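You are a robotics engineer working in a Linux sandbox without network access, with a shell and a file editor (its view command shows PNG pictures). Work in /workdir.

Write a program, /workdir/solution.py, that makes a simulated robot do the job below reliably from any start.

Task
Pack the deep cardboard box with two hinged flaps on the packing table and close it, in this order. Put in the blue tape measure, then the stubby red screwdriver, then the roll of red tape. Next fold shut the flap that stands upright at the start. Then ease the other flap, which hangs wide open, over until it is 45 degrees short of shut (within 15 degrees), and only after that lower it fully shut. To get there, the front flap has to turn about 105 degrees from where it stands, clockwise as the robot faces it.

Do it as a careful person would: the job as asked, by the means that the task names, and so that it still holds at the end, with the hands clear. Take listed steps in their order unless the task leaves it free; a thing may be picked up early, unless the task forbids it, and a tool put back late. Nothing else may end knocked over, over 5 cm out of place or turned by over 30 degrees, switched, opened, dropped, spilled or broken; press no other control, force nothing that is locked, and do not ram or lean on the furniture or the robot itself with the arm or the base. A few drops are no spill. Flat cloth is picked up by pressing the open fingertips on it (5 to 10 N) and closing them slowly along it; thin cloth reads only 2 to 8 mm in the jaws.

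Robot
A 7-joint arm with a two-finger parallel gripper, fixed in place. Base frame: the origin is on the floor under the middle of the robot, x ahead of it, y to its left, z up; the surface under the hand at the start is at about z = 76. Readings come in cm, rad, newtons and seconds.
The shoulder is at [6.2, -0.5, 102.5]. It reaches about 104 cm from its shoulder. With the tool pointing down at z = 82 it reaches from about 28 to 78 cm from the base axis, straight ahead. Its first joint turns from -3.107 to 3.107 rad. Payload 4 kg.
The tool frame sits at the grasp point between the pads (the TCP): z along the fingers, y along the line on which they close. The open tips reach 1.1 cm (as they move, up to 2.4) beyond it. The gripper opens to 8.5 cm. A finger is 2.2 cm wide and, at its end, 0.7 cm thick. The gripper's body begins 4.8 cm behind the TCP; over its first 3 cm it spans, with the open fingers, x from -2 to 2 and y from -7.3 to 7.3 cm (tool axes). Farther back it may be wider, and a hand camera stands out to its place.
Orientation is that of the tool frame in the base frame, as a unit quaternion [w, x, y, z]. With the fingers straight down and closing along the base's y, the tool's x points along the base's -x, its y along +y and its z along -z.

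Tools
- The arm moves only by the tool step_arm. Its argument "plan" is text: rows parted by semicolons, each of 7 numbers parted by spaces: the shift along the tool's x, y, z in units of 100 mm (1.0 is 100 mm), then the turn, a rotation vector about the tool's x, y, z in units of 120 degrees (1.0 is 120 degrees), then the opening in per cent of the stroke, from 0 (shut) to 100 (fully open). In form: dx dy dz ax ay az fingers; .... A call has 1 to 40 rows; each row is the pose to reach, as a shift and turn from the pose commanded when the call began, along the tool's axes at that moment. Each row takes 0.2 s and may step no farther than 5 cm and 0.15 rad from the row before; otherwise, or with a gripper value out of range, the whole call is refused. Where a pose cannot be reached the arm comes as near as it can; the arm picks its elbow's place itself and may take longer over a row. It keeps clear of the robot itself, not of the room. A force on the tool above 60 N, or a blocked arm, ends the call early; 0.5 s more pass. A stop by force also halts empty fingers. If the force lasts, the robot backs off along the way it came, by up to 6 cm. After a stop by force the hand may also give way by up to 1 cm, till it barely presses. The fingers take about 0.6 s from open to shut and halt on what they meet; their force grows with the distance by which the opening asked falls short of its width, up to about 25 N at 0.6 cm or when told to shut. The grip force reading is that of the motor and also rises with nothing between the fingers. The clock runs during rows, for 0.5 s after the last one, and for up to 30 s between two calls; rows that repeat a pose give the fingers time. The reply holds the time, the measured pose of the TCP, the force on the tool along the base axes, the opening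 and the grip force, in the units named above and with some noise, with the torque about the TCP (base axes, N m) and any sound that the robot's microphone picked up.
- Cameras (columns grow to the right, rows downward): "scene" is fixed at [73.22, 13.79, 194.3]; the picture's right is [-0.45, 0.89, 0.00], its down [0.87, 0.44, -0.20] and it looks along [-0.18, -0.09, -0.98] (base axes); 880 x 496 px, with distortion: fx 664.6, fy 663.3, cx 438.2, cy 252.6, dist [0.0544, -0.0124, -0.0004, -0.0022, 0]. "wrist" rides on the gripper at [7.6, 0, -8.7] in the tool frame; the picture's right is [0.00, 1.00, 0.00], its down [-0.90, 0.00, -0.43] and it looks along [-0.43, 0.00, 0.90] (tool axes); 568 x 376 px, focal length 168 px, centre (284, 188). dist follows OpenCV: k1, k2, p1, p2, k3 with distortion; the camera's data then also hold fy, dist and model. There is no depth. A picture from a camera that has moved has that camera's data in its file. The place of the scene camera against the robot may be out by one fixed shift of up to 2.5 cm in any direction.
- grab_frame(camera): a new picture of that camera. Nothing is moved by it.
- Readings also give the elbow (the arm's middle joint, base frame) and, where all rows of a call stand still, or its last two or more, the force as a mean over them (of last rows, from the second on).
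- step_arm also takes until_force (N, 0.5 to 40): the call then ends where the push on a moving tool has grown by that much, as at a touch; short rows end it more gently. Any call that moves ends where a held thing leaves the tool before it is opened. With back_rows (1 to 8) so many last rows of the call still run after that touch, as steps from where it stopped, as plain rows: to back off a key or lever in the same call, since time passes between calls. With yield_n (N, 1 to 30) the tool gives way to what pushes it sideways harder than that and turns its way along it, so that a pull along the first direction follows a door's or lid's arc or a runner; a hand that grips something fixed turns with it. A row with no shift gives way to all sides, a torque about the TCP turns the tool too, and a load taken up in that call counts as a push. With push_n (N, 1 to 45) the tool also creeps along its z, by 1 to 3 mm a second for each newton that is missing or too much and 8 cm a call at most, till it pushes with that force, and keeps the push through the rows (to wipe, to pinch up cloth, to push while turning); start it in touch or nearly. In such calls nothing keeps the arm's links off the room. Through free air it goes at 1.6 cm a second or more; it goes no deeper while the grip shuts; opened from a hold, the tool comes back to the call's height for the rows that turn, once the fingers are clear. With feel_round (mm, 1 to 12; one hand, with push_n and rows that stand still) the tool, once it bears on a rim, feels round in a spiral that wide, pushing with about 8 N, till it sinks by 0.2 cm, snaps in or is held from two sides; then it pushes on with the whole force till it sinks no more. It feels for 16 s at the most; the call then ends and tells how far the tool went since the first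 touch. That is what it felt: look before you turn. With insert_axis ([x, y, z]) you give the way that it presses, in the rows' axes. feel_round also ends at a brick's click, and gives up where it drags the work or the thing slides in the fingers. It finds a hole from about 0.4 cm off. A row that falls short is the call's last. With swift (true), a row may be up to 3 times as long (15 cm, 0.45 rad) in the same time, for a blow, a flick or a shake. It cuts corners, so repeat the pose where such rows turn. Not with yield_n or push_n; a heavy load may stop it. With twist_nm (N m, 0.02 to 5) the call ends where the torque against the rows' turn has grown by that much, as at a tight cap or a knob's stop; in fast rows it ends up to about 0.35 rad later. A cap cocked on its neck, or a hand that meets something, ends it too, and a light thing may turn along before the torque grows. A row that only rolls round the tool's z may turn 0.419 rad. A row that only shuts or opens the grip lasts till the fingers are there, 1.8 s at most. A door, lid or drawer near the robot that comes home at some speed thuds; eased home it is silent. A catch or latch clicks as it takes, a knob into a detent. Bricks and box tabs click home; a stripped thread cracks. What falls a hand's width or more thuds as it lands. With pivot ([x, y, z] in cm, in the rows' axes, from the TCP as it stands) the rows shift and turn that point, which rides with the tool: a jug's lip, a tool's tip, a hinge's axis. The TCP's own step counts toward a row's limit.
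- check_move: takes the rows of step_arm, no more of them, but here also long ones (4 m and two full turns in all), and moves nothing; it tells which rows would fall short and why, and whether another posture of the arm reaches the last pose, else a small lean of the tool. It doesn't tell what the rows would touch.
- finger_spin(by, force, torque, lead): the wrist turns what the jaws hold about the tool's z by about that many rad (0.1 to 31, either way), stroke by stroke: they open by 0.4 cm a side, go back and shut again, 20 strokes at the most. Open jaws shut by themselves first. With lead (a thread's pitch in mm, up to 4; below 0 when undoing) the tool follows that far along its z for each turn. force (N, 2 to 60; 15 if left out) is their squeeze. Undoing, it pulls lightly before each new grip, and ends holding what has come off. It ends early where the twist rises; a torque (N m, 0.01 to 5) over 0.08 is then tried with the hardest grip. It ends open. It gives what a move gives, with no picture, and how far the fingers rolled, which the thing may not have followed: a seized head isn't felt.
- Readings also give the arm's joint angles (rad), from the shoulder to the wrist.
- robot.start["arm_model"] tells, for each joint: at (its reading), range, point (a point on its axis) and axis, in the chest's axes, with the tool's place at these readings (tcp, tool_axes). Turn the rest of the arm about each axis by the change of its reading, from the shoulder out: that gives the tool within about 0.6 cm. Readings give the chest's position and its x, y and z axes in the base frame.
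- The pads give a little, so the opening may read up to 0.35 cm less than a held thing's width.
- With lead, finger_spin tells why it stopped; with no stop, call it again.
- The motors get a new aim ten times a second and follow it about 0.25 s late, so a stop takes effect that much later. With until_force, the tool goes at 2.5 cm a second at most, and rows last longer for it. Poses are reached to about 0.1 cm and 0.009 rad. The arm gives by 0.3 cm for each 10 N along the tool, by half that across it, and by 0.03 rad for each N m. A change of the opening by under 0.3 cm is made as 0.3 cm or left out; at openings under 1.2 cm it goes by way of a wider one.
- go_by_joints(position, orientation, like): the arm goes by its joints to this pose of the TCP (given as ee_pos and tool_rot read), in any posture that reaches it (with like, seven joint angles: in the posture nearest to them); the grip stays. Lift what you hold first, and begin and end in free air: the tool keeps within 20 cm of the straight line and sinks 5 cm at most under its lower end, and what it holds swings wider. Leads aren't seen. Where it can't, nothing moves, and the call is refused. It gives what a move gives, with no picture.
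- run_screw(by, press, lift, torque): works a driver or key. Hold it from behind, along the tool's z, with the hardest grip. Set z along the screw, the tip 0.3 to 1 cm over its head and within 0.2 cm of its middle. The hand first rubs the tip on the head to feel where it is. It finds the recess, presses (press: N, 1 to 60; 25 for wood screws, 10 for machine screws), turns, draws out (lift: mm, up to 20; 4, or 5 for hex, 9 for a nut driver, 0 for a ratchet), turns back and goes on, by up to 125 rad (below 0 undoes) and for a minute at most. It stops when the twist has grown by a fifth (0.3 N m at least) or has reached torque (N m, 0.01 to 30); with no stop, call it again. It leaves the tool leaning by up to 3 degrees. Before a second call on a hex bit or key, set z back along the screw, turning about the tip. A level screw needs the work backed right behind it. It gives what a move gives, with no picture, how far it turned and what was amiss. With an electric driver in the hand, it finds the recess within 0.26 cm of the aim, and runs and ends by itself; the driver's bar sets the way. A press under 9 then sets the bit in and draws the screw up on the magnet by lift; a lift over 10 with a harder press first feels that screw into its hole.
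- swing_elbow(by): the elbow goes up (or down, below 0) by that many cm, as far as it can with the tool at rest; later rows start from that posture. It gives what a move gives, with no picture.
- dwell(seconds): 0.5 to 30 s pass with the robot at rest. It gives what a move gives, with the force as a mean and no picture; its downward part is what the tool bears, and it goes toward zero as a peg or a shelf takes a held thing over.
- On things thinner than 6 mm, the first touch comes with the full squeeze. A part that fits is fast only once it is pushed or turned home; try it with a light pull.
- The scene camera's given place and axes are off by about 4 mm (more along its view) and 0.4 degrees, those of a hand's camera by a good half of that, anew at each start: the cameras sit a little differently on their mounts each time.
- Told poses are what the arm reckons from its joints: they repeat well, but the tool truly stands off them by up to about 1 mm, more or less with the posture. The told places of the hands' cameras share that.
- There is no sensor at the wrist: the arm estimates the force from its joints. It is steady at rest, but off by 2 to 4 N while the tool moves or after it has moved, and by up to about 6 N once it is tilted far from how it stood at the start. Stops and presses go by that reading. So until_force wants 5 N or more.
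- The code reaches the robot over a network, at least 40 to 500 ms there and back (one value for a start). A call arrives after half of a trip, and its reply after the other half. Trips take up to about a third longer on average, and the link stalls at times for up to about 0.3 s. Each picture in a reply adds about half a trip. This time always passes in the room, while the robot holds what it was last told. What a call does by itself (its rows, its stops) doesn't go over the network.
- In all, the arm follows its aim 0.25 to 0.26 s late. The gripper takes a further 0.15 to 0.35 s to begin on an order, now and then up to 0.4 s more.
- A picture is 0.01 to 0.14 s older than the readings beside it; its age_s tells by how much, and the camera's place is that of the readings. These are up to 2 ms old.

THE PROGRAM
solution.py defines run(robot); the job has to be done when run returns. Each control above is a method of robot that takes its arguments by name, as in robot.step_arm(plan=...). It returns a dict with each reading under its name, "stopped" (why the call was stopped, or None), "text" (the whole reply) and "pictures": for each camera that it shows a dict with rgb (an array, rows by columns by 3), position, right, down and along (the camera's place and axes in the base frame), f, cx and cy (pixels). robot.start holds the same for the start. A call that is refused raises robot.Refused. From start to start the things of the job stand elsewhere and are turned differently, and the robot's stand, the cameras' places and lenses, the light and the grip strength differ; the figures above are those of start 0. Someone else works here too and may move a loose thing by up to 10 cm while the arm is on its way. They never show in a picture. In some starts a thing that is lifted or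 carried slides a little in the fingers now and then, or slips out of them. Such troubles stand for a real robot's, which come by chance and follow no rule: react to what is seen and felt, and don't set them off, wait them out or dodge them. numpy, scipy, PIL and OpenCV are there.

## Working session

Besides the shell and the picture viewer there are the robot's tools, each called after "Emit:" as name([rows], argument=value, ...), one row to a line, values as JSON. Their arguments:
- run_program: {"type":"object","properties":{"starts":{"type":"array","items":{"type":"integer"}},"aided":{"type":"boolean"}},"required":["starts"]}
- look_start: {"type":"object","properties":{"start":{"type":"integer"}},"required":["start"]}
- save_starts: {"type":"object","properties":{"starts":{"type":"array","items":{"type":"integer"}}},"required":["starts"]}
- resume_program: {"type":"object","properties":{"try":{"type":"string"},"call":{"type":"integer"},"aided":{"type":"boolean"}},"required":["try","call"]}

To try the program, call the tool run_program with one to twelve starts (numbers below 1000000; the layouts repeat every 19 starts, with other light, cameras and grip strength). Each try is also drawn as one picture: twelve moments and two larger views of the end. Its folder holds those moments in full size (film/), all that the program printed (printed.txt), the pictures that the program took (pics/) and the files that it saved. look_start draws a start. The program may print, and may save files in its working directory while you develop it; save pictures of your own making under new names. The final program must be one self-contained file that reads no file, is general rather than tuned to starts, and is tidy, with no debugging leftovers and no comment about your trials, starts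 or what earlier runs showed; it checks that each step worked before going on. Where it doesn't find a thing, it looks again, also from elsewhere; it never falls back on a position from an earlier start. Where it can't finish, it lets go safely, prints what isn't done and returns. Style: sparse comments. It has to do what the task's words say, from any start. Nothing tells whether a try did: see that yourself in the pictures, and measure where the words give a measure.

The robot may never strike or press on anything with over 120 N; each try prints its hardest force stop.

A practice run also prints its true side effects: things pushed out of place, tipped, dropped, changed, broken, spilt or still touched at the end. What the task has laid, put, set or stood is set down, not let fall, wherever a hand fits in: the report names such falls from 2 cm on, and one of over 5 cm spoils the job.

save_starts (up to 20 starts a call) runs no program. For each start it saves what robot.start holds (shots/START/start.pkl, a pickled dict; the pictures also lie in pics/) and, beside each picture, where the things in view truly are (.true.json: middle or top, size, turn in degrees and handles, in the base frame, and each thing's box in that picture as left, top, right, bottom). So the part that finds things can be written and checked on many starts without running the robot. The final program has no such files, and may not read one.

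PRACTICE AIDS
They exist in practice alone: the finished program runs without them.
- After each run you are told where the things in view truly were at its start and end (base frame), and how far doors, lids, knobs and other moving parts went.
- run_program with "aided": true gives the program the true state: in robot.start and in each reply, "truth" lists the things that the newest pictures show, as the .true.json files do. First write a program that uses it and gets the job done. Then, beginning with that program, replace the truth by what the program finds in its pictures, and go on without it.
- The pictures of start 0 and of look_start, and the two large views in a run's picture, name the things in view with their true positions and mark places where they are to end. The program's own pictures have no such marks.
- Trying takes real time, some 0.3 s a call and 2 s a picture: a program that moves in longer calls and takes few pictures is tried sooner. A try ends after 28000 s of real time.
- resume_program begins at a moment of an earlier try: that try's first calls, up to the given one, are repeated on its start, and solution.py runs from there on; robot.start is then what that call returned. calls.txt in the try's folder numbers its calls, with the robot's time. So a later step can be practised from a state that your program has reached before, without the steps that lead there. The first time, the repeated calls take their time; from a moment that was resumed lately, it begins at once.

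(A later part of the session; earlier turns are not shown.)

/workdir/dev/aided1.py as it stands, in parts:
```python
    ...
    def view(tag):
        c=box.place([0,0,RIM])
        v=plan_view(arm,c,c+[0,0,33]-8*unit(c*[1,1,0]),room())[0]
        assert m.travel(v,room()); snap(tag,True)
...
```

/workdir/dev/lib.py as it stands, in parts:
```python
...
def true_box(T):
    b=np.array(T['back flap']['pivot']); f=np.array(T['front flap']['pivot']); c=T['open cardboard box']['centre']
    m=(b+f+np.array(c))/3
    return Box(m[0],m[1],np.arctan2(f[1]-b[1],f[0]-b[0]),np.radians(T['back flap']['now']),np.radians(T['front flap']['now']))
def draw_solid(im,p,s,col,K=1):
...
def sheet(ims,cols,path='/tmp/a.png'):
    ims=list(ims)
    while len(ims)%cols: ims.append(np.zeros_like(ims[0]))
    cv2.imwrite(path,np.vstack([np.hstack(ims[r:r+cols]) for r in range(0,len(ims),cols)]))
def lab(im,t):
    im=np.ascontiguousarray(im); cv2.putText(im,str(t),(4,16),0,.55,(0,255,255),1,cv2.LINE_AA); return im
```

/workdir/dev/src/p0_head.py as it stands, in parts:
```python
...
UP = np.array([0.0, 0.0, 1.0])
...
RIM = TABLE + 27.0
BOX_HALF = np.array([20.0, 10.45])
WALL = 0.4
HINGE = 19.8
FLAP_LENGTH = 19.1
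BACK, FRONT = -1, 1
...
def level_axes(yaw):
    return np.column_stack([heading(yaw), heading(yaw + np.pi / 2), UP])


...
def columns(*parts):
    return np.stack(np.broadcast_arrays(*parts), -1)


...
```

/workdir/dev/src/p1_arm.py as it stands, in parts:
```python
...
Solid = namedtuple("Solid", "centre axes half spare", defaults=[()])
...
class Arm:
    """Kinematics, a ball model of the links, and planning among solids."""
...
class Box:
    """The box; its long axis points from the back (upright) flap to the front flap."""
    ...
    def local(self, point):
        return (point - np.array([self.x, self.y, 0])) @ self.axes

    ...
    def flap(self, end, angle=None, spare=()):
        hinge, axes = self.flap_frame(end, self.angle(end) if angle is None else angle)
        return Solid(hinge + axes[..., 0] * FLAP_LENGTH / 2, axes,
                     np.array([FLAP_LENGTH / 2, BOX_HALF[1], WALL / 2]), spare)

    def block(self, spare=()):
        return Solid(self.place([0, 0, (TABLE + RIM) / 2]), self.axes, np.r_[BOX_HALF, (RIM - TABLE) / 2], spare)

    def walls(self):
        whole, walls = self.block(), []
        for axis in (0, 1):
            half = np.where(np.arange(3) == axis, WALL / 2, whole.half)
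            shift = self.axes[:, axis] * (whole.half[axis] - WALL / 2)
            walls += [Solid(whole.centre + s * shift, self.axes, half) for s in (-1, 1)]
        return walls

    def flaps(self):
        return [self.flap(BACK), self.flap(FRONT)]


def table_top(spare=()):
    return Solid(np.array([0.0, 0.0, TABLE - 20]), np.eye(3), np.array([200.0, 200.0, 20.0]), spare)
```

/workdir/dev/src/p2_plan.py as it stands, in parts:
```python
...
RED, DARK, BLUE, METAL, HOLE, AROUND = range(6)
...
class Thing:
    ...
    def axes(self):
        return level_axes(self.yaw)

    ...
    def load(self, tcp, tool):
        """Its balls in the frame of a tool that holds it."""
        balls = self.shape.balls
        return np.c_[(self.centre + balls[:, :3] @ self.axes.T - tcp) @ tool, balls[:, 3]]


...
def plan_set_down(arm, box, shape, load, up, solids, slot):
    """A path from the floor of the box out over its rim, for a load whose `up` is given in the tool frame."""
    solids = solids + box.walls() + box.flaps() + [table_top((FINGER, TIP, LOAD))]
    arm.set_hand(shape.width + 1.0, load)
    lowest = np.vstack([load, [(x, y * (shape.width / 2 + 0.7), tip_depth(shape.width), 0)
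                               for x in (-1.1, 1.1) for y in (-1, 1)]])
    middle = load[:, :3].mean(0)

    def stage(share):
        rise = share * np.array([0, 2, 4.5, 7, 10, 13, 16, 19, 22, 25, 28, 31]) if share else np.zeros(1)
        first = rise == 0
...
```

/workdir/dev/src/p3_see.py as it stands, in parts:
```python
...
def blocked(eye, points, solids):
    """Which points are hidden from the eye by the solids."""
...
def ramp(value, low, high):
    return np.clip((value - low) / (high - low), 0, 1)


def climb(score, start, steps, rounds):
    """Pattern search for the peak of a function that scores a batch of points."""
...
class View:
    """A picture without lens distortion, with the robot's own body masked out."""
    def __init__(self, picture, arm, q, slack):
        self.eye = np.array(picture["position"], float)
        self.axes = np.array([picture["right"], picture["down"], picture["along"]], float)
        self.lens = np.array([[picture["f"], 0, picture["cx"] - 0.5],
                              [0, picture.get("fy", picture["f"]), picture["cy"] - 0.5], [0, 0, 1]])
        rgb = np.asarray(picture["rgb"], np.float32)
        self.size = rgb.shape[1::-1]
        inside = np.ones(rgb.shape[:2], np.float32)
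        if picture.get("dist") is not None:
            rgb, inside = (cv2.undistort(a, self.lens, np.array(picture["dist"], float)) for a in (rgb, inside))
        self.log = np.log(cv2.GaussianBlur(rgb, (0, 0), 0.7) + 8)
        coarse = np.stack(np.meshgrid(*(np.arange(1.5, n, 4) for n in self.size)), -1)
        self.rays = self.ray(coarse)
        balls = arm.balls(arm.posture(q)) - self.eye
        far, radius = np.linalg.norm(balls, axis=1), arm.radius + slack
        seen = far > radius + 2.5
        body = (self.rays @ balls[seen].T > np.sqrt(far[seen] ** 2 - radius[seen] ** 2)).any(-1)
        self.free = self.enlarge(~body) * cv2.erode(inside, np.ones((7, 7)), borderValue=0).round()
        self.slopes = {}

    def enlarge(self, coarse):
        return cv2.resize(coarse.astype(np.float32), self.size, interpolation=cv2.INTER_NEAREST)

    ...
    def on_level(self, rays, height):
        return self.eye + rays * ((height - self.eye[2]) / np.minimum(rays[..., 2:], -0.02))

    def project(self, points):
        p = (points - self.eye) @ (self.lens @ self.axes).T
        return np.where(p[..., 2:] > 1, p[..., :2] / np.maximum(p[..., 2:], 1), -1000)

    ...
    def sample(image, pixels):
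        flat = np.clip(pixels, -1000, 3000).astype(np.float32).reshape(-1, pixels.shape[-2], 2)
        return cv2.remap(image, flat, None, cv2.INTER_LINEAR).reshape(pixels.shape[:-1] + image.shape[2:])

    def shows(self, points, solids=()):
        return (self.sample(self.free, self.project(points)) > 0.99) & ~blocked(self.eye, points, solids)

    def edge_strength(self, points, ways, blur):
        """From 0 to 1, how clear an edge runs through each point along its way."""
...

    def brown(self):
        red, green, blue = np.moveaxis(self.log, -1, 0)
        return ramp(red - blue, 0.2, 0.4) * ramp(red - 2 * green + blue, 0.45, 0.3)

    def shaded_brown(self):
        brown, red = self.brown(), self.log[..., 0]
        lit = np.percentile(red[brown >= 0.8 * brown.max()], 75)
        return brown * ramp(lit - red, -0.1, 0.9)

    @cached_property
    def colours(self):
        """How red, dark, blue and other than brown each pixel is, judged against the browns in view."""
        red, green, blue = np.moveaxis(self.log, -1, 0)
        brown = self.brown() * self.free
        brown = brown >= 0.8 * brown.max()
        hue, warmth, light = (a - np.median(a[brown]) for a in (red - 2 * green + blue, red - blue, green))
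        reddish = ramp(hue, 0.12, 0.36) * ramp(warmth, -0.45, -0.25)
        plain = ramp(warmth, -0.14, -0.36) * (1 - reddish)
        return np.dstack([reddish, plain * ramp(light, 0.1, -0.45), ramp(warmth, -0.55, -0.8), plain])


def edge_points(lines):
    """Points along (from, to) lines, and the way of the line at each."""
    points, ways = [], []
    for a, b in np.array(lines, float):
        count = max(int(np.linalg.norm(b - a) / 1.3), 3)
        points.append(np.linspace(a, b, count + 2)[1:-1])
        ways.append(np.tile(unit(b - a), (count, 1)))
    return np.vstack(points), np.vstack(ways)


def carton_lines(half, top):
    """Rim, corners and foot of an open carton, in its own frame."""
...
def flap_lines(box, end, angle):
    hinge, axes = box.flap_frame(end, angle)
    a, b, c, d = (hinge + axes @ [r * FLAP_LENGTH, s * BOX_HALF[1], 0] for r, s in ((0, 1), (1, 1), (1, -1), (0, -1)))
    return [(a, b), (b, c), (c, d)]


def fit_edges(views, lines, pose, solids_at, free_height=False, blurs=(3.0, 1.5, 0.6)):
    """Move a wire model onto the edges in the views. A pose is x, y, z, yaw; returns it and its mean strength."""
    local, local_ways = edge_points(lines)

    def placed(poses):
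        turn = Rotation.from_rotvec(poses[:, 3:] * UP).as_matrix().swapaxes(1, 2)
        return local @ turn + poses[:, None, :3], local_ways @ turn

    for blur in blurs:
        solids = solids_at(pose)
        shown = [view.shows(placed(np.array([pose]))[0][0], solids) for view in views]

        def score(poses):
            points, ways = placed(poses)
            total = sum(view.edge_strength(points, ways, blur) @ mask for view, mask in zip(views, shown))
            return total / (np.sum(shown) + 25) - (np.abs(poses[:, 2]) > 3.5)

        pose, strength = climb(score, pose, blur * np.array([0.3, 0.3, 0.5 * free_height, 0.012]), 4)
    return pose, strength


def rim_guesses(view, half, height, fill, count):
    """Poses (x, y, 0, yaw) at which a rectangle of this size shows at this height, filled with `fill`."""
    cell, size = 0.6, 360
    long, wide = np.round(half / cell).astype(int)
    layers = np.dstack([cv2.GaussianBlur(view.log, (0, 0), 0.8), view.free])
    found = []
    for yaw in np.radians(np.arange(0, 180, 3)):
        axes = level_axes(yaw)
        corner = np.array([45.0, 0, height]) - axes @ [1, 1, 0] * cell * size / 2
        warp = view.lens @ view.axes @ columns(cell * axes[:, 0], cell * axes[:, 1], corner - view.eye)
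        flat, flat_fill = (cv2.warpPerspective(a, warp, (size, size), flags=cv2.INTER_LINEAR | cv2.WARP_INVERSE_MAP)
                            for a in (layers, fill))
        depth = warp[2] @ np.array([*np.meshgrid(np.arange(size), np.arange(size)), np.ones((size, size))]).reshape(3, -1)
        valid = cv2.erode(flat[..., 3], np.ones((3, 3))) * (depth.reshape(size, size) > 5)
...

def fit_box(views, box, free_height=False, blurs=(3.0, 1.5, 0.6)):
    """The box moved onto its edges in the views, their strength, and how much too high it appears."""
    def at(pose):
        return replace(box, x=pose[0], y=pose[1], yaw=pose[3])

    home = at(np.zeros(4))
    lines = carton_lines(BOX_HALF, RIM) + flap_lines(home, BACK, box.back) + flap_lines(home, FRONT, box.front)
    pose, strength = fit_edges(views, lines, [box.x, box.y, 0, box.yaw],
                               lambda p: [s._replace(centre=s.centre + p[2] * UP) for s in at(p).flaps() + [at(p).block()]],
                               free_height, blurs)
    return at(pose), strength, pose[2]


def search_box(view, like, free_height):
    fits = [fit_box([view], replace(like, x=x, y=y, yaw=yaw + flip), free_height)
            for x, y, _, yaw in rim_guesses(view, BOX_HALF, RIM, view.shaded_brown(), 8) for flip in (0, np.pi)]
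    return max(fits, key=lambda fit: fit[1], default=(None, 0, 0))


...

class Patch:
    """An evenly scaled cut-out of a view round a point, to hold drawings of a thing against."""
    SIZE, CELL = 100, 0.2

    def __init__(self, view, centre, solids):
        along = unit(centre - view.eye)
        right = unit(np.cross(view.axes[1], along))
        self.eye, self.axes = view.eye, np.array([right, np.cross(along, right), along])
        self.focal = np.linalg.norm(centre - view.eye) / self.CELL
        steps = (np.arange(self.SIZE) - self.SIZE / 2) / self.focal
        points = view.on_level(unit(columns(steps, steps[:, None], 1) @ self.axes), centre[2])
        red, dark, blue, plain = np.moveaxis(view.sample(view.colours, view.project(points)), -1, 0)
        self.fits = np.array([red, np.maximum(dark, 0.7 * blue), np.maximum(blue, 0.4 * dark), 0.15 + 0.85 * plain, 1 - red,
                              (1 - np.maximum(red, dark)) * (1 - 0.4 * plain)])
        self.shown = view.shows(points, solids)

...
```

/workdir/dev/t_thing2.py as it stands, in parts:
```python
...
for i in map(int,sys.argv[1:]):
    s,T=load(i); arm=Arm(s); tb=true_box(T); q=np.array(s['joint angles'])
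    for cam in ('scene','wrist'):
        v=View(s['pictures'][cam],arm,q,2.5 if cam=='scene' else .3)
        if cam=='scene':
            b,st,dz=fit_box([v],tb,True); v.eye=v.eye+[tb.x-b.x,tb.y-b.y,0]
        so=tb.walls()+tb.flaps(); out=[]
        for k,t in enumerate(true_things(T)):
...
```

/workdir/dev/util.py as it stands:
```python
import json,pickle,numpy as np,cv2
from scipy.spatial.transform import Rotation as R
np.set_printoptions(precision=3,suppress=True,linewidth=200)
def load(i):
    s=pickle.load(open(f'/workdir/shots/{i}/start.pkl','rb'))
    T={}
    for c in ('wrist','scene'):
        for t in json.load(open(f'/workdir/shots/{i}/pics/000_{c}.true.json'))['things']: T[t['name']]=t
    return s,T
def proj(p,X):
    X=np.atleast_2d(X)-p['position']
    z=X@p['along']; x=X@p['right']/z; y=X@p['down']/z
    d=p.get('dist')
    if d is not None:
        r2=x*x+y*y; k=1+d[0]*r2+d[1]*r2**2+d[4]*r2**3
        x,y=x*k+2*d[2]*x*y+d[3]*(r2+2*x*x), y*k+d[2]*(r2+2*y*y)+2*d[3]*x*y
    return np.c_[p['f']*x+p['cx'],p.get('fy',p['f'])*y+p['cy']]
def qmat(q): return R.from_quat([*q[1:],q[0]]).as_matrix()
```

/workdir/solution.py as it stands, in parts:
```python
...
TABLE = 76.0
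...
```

```bash
cd /workdir/dev; export OMP_NUM_THREADS=1; python - <<'E'
s=open('src/p3_see.py').read()
a=s.index('    def brown(self):'); b=s.index('\ndef edge_points')
s=s[:a]+'''    @cached_property
    def colours(self):
        """How red, dark, blue and other than brown each pixel is, judged against the wood and card in view."""
        red, green, blue = np.moveaxis(self.log, -1, 0)
        hue, warmth = red - 2 * green + blue, red - blue
        brown = (self.free > 0) & (hue < 0.25)
        brown &= warmth > np.percentile(warmth[brown], 88) - 0.25
        hue, warmth, light = (a - np.median(a[brown]) for a in (hue, warmth, green))
        reddish = ramp(hue, 0.12, 0.36) * ramp(warmth, -0.45, -0.25)
        plain = ramp(warmth, -0.14, -0.36) * (1 - reddish)
        return np.dstack([reddish, plain * ramp(light, 0.1, -0.45), ramp(warmth, -0.55, -0.8), plain])

    def brown(self):
        return 1 - self.colours[..., RED] - self.colours[..., METAL]

    def shaded_brown(self):
        brown, red = self.brown(), self.log[..., 0]
        return brown * ramp(np.percentile(red[brown * self.free > 0.5], 75) - red, -0.1, 0.9)

'''+s[b:]
s=s.replace("0.15 + 0.85 * plain, 1 - red,\n                              (1","0.15 + 0.85 * plain,\n                              1 - red - 0.8 * dark, (1")
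open('src/p3_see.py','w').write(s)
E
cat > tray0.py <<'E'
from lib import *
ims=[]
for i in (2,12,15,23,26,28,31,32,35,22,7,34):
    s,T=load(i); arm=Arm(s); tb=true_box(T); q=np.array(s['joint angles'])
    v=View(s['pictures']['scene'],arm,q,2.5)
    b,st,dz=search_box(v,tb,True); v.eye=v.eye+[tb.x-b.x,tb.y-b.y,-dz-1.3]
    so=[tb.block()]+tb.flaps(); best=None
    for half in ([17,17],[19,17],[18,16],[20,18]):
      for g in rim_guesses(v,np.array(half),TABLE+10,v.brown()-v.shaded_brown(),4):
        def sc(ps,blur):
            out=[]
            for p in ps:
                L,W=edge_points(carton_lines(p[3:5],TABLE+p[5])); A=level_axes(p[2]); P=L@A.T+[*p[:2],0]
                blk=Solid(np.r_[p[:2],TABLE+p[5]/2],A,np.r_[p[3:5],p[5]/2])
                walls=[Solid(blk.centre+sg*A[:,ax]*(blk.half[ax]-.2),A,np.where(np.arange(3)==ax,.2,blk.half)) for ax in(0,1) for sg in(-1,1)]
                m=v.shows(P,so+walls); out.append(v.edge_strength(P,W@A.T,blur)@m/(m.sum()+25))
            return np.array(out)
        p=np.r_[g[0],g[1],g[3],half,10.]
        for bl in (3,1.5,.6): p,st=climb(lambda ps:sc(ps,bl),p,bl*np.array([.3,.3,.012,.3,.3,.5]),3)
        if best is None or st>best[0]: best=(st,p)
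    print(i,'%.2f'%best[0],best[1].round(2)); p=best[1]
    pic=dict(s['pictures']['scene']); pic['position']=v.eye; im=pic['rgb'][...,::-1].copy()
    draw_solid(im,pic,Solid(np.r_[p[:2],TABLE+p[5]/2],level_axes(p[2]),np.r_[p[3:5],p[5]/2]),(0,255,0)); ims.append(lab(cv2.resize(im,None,fx=.7,fy=.7,interpolation=cv2.INTER_AREA),i))
sheet(ims,3)
E
python tray0.py
```

```text
2 0.66 [69.3  62.23  1.57 18.47 18.45  9.36]
12 0.63 [59.85 74.96  0.   18.27 16.34  8.95]
15 0.57 [67.29 65.57 -0.   18.55 16.93  9.36]
23 0.67 [73.47 54.29 -0.   18.54 18.76  9.59]
26 0.68 [ 80.66 -84.2    2.36  18.57  18.24   9.25]
28 0.65 [82.02 66.2   0.   19.28 18.45  9.48]
31 0.37 [44.2  -4.2   0.   19.73 19.17  9.25]
32 0.65 [90.53 69.03  0.79 18.88 18.4   8.72]
35 0.60 [70.1  26.96 -0.   18.18 17.3  10.22]
22 0.34 [44.91 14.89  1.57 20.5  18.36  4.64]
7 0.64 [ 80.58 -84.57   2.35  18.8   18.22   8.5 ]
34 0.52 [58.2  67.43  0.   20.74 19.4   8.35]
```

View /tmp/a.png

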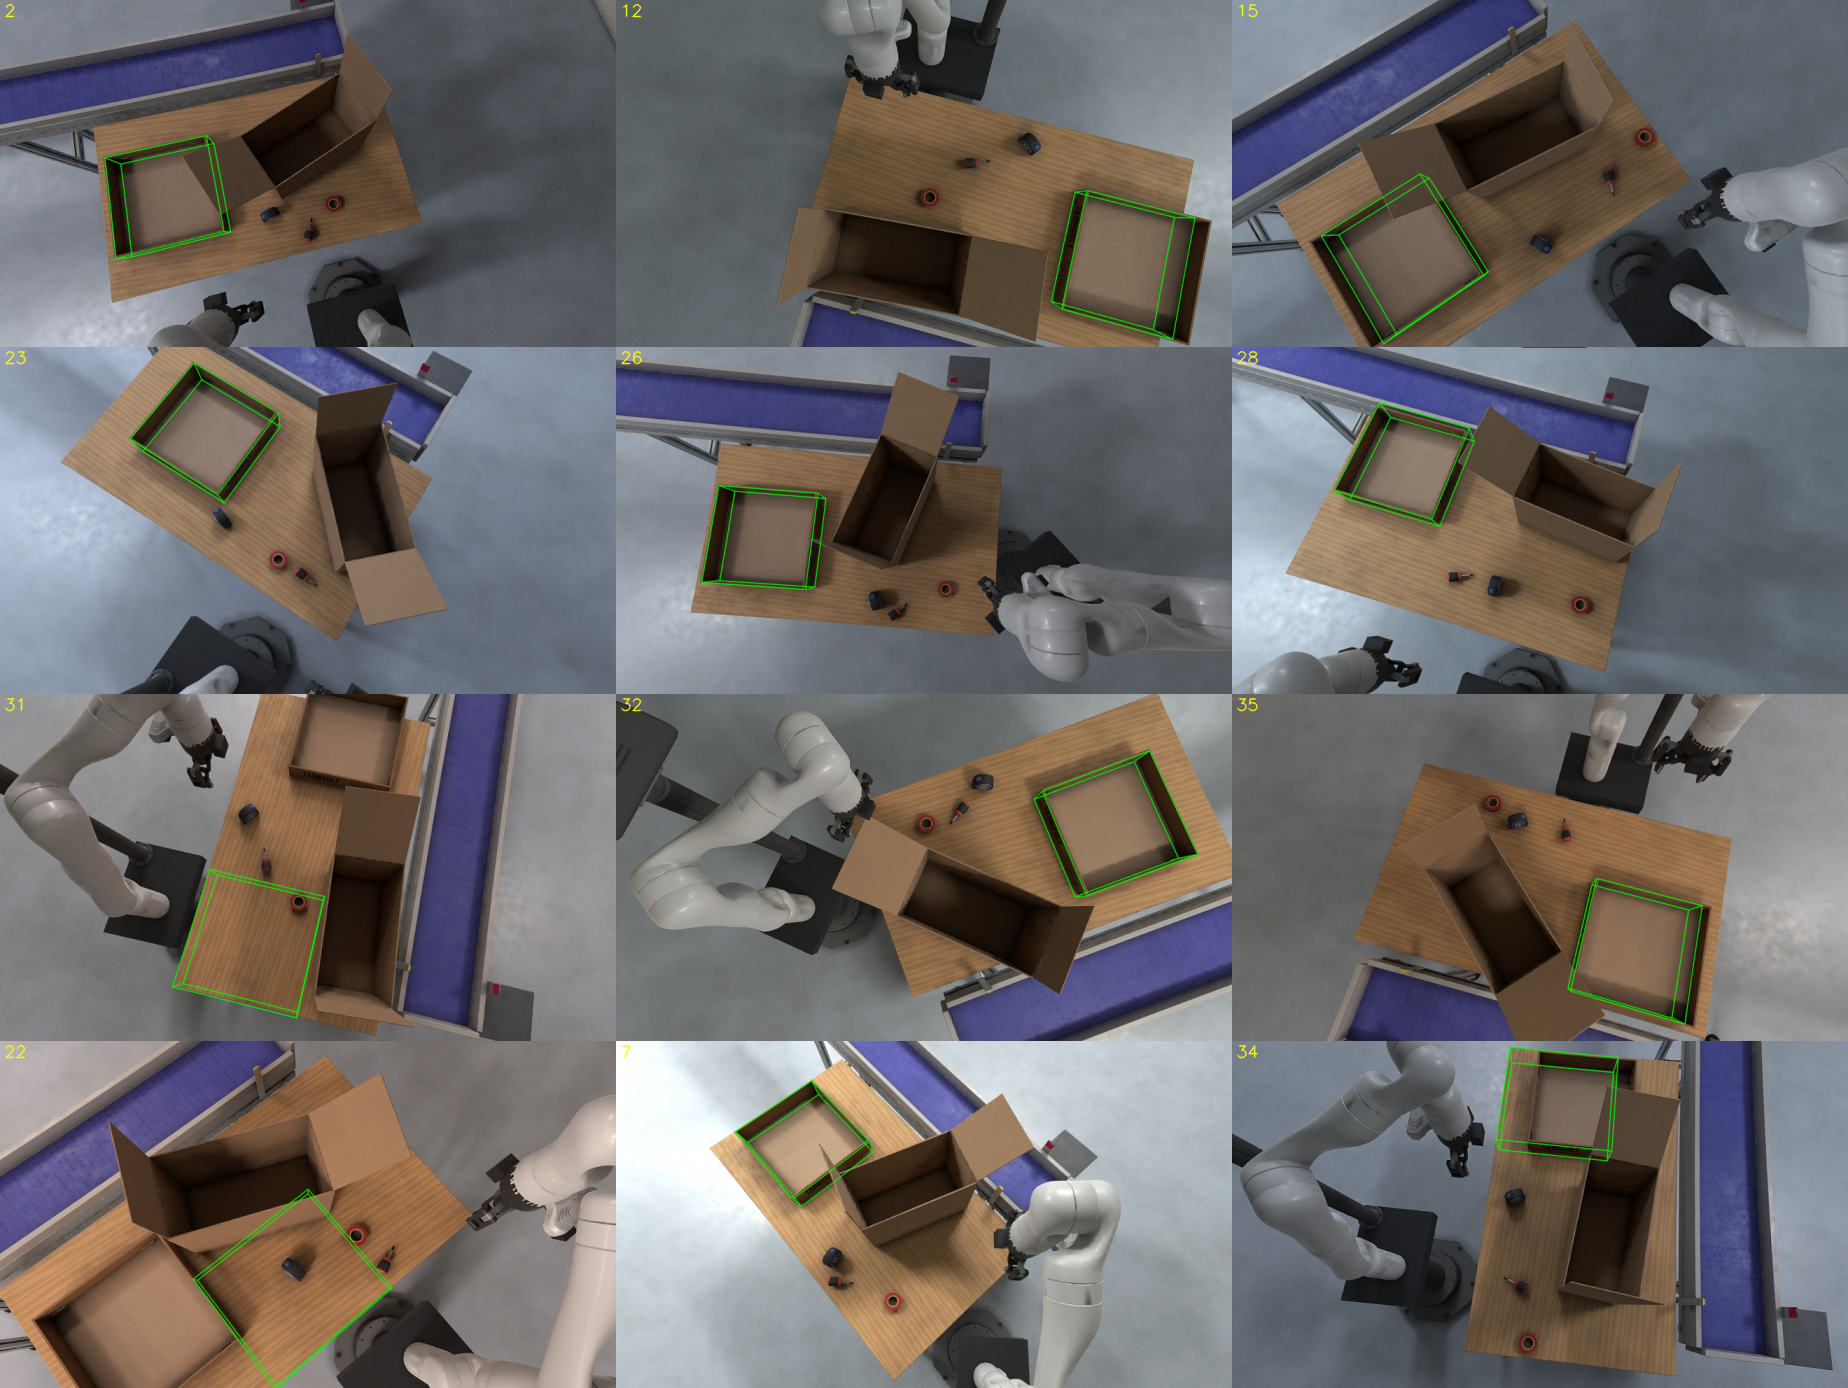

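```bash
cd /workdir/dev; export OMP_NUM_THREADS=1; python - <<'E'
s=open('src/p0_head.py').read()
s=s.replace("WALL = 0.4\n","TRAY_HALF = np.array([18.5, 18.5, 4.7])\nWALL = 0.4\n")
open('src/p0_head.py','w').write(s)
s=open('src/p1_arm.py').read()
a=s.index('    def walls(self):'); b=s.index('    def flaps(self):')
s=s[:a]+s[b:]
s=s.replace('''        return [self.flap(BACK), self.flap(FRONT)]
''','''        return [self.flap(BACK), self.flap(FRONT)]

    def shell(self):
        return walls_of(self.block()) + self.flaps()


def walls_of(carton):
    walls = []
    for axis in (0, 1):
        half = np.where(np.arange(3) == axis, WALL / 2, carton.half)
        shift = carton.axes[:, axis] * (carton.half[axis] - WALL / 2)
        walls += [Solid(carton.centre + side * shift, carton.axes, half) for side in (-1, 1)]
    return walls
''')
open('src/p1_arm.py','w').write(s)
s=open('src/p2_plan.py').read()
s=s.replace("box.walls() + box.flaps()","box.shell()")
open('src/p2_plan.py','w').write(s)
s=open('src/p3_see.py').read()
a=s.index('def search_box'); b=s.index('class Patch')
s=s[:a]+'''def search_box(view, like, hints=()):
    """The best fit anywhere in a view of a box with the flaps of `like`."""
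    guesses = [*hints, *rim_guesses(view, BOX_HALF, RIM, view.shaded_brown(), 16)]
    fits = [fit_box(view, replace(like, x=x, y=y, yaw=yaw + flip)) for x, y, _, yaw in guesses for flip in (0, np.pi)]
    return max(fits, key=lambda fit: fit[1], default=(like, 0))


def search_tray(views, box):
    """The walls of the shallow tray, if it is in view."""
    top, half = TABLE + 2 * TRAY_HALF[2], TRAY_HALF[:2]

    def walls(pose):
        return walls_of(Solid(np.r_[pose[:2], top - TRAY_HALF[2]], level_axes(pose[3]), TRAY_HALF))

    fits = [fit_edges(views, carton_lines(half, top), pose, lambda p: walls(p) + box.shell(), (4.0, 2.0, 1.0))
            for view in views for pose in rim_guesses(view, half, top, 1 - view.colours[..., DARK], 20, box.shell())]
    fits = [fit for fit in fits if np.hypot(fit[0][0] - box.x, fit[0][1] - box.y) > half[0] + BOX_HALF[1] - 2]
    pose, strength = max(fits, key=lambda fit: fit[1], default=(None, 0))
    return walls(pose) if strength > 0.4 else []


def flap_angle(views, box, end):
    """The angle at which a flap's outline shows best; where it hardly shows, the angle it was left at."""
    angles, scores = np.radians(np.arange(0, 176, 1.0)), []
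    for angle in angles:
        points, ways = edge_points(flap_lines(box, end, angle))
        shown = [view.shows(points, [box.block(), box.flap(-end)]) for view in views]
        total = sum(view.edge_strength(points, ways, 1.0) @ mask for view, mask in zip(views, shown))
        scores.append((total + 3) / (np.sum(shown) + 20))
    return angles[np.argmax(scores + 0.1 * ramp(np.abs(angles - box.angle(end)), 0.4, 0))]


'''+s[b:]
a=s.index('def fit_box'); b=s.index('def search_box')
s=s[:a]+'''def fit_box(view, box, blurs=(3.0, 1.5, 0.6)):
    """The box moved onto its edges in a view, and how well it shows there."""
    def at(pose):
        return replace(box, x=pose[0], y=pose[1], yaw=pose[3])

    def solids(pose):
        return [s._replace(centre=s.centre + pose[2] * UP) for s in at(pose).shell()]

    home = at(np.zeros(4))
    lines = carton_lines(BOX_HALF, RIM) + flap_lines(home, BACK, box.back) + flap_lines(home, FRONT, box.front)
    pose, strength = fit_edges([view], lines, [box.x, box.y, 0, box.yaw], solids, blurs)
    grid = columns(*np.meshgrid(*[np.linspace(-0.8, 0.8, 5)] * 2), 0).reshape(-1, 3)
    faces = np.vstack([flap.centre + grid * flap.half @ flap.axes.T for flap in at(pose).flaps()])
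    bare = view.sample(view.colours, view.project(faces))[:, DARK] * view.shows(faces)
    return at(pose), strength * (1 - bare.mean())


'''+s[b:]
s=s.replace("def fit_edges(views, lines, pose, solids_at, free_height=False, blurs=(3.0, 1.5, 0.6)):","def fit_edges(views, lines, pose, solids_at, blurs):").replace("0.5 * free_height","0.5")
s=s.replace("def rim_guesses(view, half, height, fill, count):","def rim_guesses(view, half, height, fill, count, solids=()):")
s=s.replace("    layers = np.dstack([cv2.GaussianBlur(view.log, (0, 0), 0.8), view.free])\n","    clear = view.free * view.enlarge(~blocked(view.eye, view.on_level(view.rays, TABLE), solids))\n    layers = np.dstack([cv2.GaussianBlur(view.log, (0, 0), 0.8), clear])\n")
open('src/p3_see.py','w').write(s)
E
sed -i 's/tb.walls()+tb.flaps()/tb.shell()/; s/b,st,dz=fit_box(\[v\],tb,True)/b,st=search_box(v,tb)/' t_thing.py t_thing2.py
cat > t_box.py <<'E'
from lib import *
import time,sys
import collections
for i in map(int,sys.argv[1:]):
    s,T=load(i); arm=Arm(s); tb=true_box(T); t0=time.time(); q=np.array(s['joint angles'])
    v=View(s['pictures']['scene'],arm,q,2.5)
    G=rim_guesses(v,BOX_HALF,RIM,v.shaded_brown(),16)
    fits=[fit_box(v,Box(x,y,yaw+f)) for x,y,_,yaw in G for f in (0,np.pi)]
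    k=int(np.argmax([f[1] for f in fits])); b,st=fits[k]
    other=max(f[1] for f in fits if np.hypot(f[0].x-b.x,f[0].y-b.y)>4 or np.cos(f[0].yaw-b.yaw)<.99); t1=time.time()
    v.eye=v.eye+[tb.x-b.x,tb.y-b.y,0]
    w=search_tray([v],tb)
    print(i%19,i,'r',k//2,'%.2f %.2f err %.1f %.1f'%(st,other,np.hypot(b.x-tb.x,b.y-tb.y),np.degrees(np.arccos(np.cos(b.yaw-tb.yaw)))),'tray',np.mean([a.centre for a in w],0)[:2].round().tolist() if w else None, 't %.1f %.1f'%(t1-t0,time.time()-t1))
E
python t_box.py $(seq 0 37) > /tmp/o1 & python t_box.py $(seq 38 75) > /tmp/o2; wait; cat /tmp/o1 /tmp/o2 | sort -n -k1 -k2
```

```text
0 0 r 2 0.53 0.40 err 2.3 0.5 tray [58.0, 52.0] t 1.2 0.8
0 19 r 2 0.51 0.38 err 1.6 0.4 tray [57.0, 53.0] t 1.1 0.8
0 38 r 3 0.58 0.32 err 1.9 0.0 tray [57.0, 52.0] t 1.1 0.9
0 57 r 3 0.62 0.36 err 2.0 0.1 tray [55.0, 52.0] t 1.1 0.8
1 1 r 4 0.58 0.45 err 2.3 0.3 tray [107.0, -8.0] t 1.3 0.9
1 20 r 2 0.55 0.48 err 2.1 0.7 tray [106.0, -8.0] t 1.2 0.9
1 39 r 2 0.53 0.38 err 1.4 0.2 tray [107.0, -9.0] t 1.2 0.9
1 58 r 0 0.60 0.43 err 1.7 0.2 tray [106.0, -8.0] t 1.2 0.9
2 2 r 0 0.56 0.50 err 1.1 0.5 tray [69.0, 62.0] t 1.1 0.8
2 21 r 7 0.64 0.42 err 1.3 0.1 tray [69.0, 61.0] t 1.2 0.8
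2 40 r 7 0.60 0.46 err 1.2 0.3 tray None t 1.2 0.8
2 59 r 0 0.52 0.36 err 1.5 0.3 tray None t 1.1 0.8
3 3 r 0 0.61 0.39 err 1.8 0.1 tray [61.0, 52.0] t 1.1 0.8
3 22 r 7 0.60 0.39 err 2.5 0.3 tray [61.0, 53.0] t 1.1 0.9
3 41 r 0 0.50 0.36 err 1.0 0.0 tray None t 1.1 0.8
3 60 r 3 0.56 0.41 err 1.9 0.2 tray None t 1.1 0.8
4 4 r 8 0.59 0.44 err 1.2 0.3 tray None t 1.2 0.8
4 23 r 6 0.57 0.29 err 2.2 0.4 tray [73.0, 54.0] t 1.2 0.9
4 42 r 2 0.55 0.41 err 2.6 0.2 tray None t 1.1 0.8
4 61 r 0 0.60 0.44 err 3.0 0.4 tray [74.0, 54.0] t 1.2 0.8
5 5 r 1 0.58 0.34 err 1.8 0.5 tray [109.0, -9.0] t 1.2 0.9
5 24 r 5 0.55 0.32 err 1.4 0.3 tray None t 1.2 0.8
5 43 r 1 0.56 0.41 err 1.4 0.6 tray [111.0, -9.0] t 1.2 0.9
5 62 r 0 0.62 0.39 err 1.8 0.4 tray [110.0, -9.0] t 1.2 0.9
6 6 r 1 0.57 0.40 err 1.4 0.5 tray [108.0, 0.0] t 1.1 0.9
6 25 r 9 0.58 0.39 err 0.7 0.3 tray None t 1.3 0.9
6 44 r 2 0.59 0.48 err 1.1 0.1 tray [108.0, 0.0] t 1.2 0.9
6 63 r 0 0.53 0.45 err 1.8 0.4 tray None t 1.2 0.9
7 7 r 4 0.64 0.41 err 2.1 0.2 tray [80.0, -85.0] t 1.2 0.9
7 26 r 2 0.65 0.45 err 2.7 0.1 tray [81.0, -84.0] t 1.2 0.9
7 45 r 0 0.59 0.41 err 1.7 0.3 tray None t 1.1 0.8
7 64 r 3 0.65 0.40 err 1.0 0.1 tray [80.0, -85.0] t 1.1 0.9
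8 8 r 8 0.51 0.38 err 1.9 0.4 tray None t 1.2 0.9
8 27 r 0 0.52 0.32 err 1.6 0.1 tray [79.0, 59.0] t 1.3 0.9
8 46 r 10 0.49 0.34 err 2.2 0.3 tray None t 1.1 0.9
8 65 r 3 0.50 0.38 err 2.1 0.1 tray None t 1.2 0.8
9 9 r 0 0.55 0.48 err 2.2 0.6 tray [84.0, 66.0] t 1.2 0.9
9 28 r 8 0.56 0.30 err 1.6 0.4 tray [81.0, 67.0] t 1.2 0.9
9 47 r 0 0.49 0.37 err 3.1 0.5 tray None t 1.2 0.9
9 66 r 9 0.58 0.38 err 1.4 0.3 tray [83.0, 66.0] t 1.2 0.9
10 10 r 2 0.59 0.40 err 2.2 0.4 tray None t 1.2 0.8
10 29 r 2 0.55 0.51 err 2.0 0.2 tray None t 1.2 0.9
10 48 r 0 0.61 0.39 err 1.2 0.2 tray [102.0, -9.0] t 1.1 0.9
10 67 r 0 0.56 0.34 err 2.0 0.4 tray [102.0, -11.0] t 1.3 0.9
11 11 r 4 0.52 0.32 err 1.5 0.0 tray None t 1.1 0.8
11 30 r 2 0.57 0.33 err 1.8 0.2 tray None t 1.2 0.9
11 49 r 14 0.55 0.33 err 0.8 0.5 tray [69.0, 53.0] t 1.2 0.8
11 68 r 5 0.50 0.46 err 3.4 0.0 tray None t 1.4 0.9
12 12 r 7 0.54 0.46 err 1.7 0.6 tray [60.0, 77.0] t 1.2 0.9
12 31 r 3 0.53 0.41 err 1.7 0.9 tray [59.0, 77.0] t 1.4 1.0
12 50 r 8 0.51 0.32 err 1.9 0.3 tray [60.0, 78.0] t 1.2 0.9
12 69 r 12 0.51 0.32 err 1.6 0.1 tray [60.0, 78.0] t 1.4 1.0
13 13 r 1 0.66 0.37 err 1.9 0.3 tray None t 1.2 0.9
13 32 r 4 0.62 0.37 err 2.1 0.1 tray [90.0, 68.0] t 1.3 1.0
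13 51 r 1 0.61 0.39 err 0.8 0.1 tray None t 1.2 0.8
13 70 r 5 0.56 0.37 err 2.5 0.3 tray [89.0, 69.0] t 1.3 1.0
14 14 r 1 0.63 0.39 err 0.9 0.3 tray None t 1.1 0.9
14 33 r 6 0.59 0.50 err 3.0 0.2 tray [80.0, 87.0] t 1.3 1.0
14 52 r 1 0.55 0.48 err 4.9 179.6 tray None t 1.2 0.8
14 71 r 0 0.60 0.41 err 1.8 0.2 tray None t 1.2 0.9
15 15 r 2 0.57 0.37 err 2.0 0.1 tray [67.0, 67.0] t 1.2 0.9
15 34 r 0 0.59 0.40 err 1.4 0.3 tray [68.0, 66.0] t 1.4 0.9
15 53 r 3 0.52 0.44 err 1.8 0.1 tray None t 1.2 0.9
15 72 r 3 0.59 0.38 err 0.7 0.2 tray [68.0, 67.0] t 1.3 1.0
16 16 r 0 0.41 0.33 err 2.0 0.4 tray [70.0, 29.0] t 1.1 0.8
16 35 r 9 0.47 0.38 err 2.6 0.2 tray [70.0, 29.0] t 1.3 1.0
16 54 r 0 0.59 0.36 err 1.6 0.2 tray [69.0, 28.0] t 1.2 0.9
16 73 r 0 0.53 0.32 err 2.2 0.3 tray [68.0, 26.0] t 1.2 0.9
17 17 r 5 0.55 0.46 err 2.8 0.5 tray None t 1.2 0.9
17 36 r 3 0.56 0.33 err 1.0 0.3 tray None t 1.3 0.9
17 55 r 6 0.58 0.45 err 1.5 0.3 tray [75.0, 57.0] t 1.2 0.9
17 74 r 3 0.59 0.42 err 2.2 0.2 tray [86.0, 20.0] t 1.3 0.9
18 18 r 3 0.46 0.44 err 1.9 0.1 tray None t 1.2 0.8
18 37 r 2 0.46 0.36 err 2.0 0.1 tray None t 1.3 0.8
18 56 r 3 0.56 0.42 err 1.5 0.5 tray None t 1.2 0.9
18 75 r 1 0.52 0.41 err 2.4 0.1 tray [80.0, 54.0] t 1.3 1.0
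```

```bash
cd /workdir/dev; export OMP_NUM_THREADS=1; cat > d6.py <<'E'
from lib import *
import sys
ims=[]
for i in map(int,sys.argv[1:]):
    s,T=load(i); arm=Arm(s); tb=true_box(T); q=np.array(s['joint angles'])
    v=View(s['pictures']['scene'],arm,q,2.5); b,st=search_box(v,tb)
    G=rim_guesses(v,BOX_HALF,RIM,v.shaded_brown(),16); print(np.c_[tb.local(G[:,:3])[:,:2],np.degrees(np.sin(G[:,3]-tb.yaw))].round().tolist())
    print(i,st,max(fit_box(v,replace(tb,x=tb.x+a,y=tb.y+c))[1] for a in(-2,0,2) for c in (-2,0,2)))
    pic=s['pictures']['scene']; im=(pic['rgb'][...,::-1]*(.5+.5*v.free[...,None])*1.4).clip(0,255).astype(np.uint8)
    for so in [b.block()]+b.flaps(): draw_solid(im,pic,so,(0,255,0))
    for so in search_tray([v],b): draw_solid(im,pic,so,(255,255,0))
    ims.append(lab(im,i))
sheet(ims,2)
E
python d6.py 52 74 18 29
```

```text
[[-4.0, 1.0, 2.0], [-4.0, 2.0, -7.0], [-5.0, 2.0, 11.0], [-6.0, 2.0, 20.0], [-2.0, -1.0, -16.0], [-5.0, 2.0, 28.0], [-10.0, -1.0, 28.0], [-11.0, -9.0, -57.0], [5.0, -9.0, -57.0], [-2.0, -1.0, -24.0], [-7.0, -9.0, -57.0], [4.0, -8.0, -56.0], [2.0, -4.0, -53.0], [-7.0, -5.0, -57.0], [-13.0, -5.0, -57.0], [3.0, 11.0, -57.0]]
52 0.5500735707622455 0.602883658210525
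[[-0.0, -1.0, 1.0], [-0.0, -0.0, -8.0], [10.0, -2.0, -5.0], [-5.0, -1.0, 7.0], [5.0, 0.0, -11.0], [19.0, -3.0, -5.0], [-1.0, 1.0, 10.0], [10.0, 1.0, -14.0], [27.0, -3.0, -8.0], [6.0, 3.0, -20.0], [19.0, -1.0, -14.0], [18.0, -2.0, 4.0], [-1.0, 3.0, 18.0], [27.0, -2.0, -17.0], [-3.0, 7.0, 55.0], [3.0, -0.0, -25.0]]
74 0.5872286343591843 0.5870723782601721
[[-1.0, -0.0, 1.0], [8.0, -0.0, 1.0], [-1.0, 0.0, -8.0], [-1.0, -1.0, 10.0], [17.0, -0.0, 4.0], [9.0, -1.0, 10.0], [6.0, 0.0, -8.0], [18.0, -0.0, 13.0], [-12.0, -1.0, 1.0], [5.0, -4.0, -14.0], [7.0, 1.0, 18.0], [10.0, -3.0, 18.0], [-1.0, -2.0, 18.0], [-2.0, -2.0, -17.0], [0.0, -6.0, 18.0], [-1.0, 3.0, -17.0]]
18 0.4605899881075532 0.46044084575912136
[[-1.0, 1.0, -1.0], [-2.0, -1.0, -10.0], [-1.0, 0.0, 8.0], [-12.0, 1.0, -1.0], [-2.0, -4.0, -18.0], [9.0, -1.0, -10.0], [-12.0, 0.0, -10.0], [10.0, -1.0, 8.0], [-1.0, -2.0, 17.0], [8.0, -3.0, -18.0], [-12.0, 0.0, 8.0], [-0.0, 3.0, 48.0], [10.0, 10.0, 57.0], [10.0, 2.0, 17.0], [2.0, -0.0, 42.0], [8.0, 10.0, 57.0]]
29 0.5526090491872523 0.5527430958471911
```

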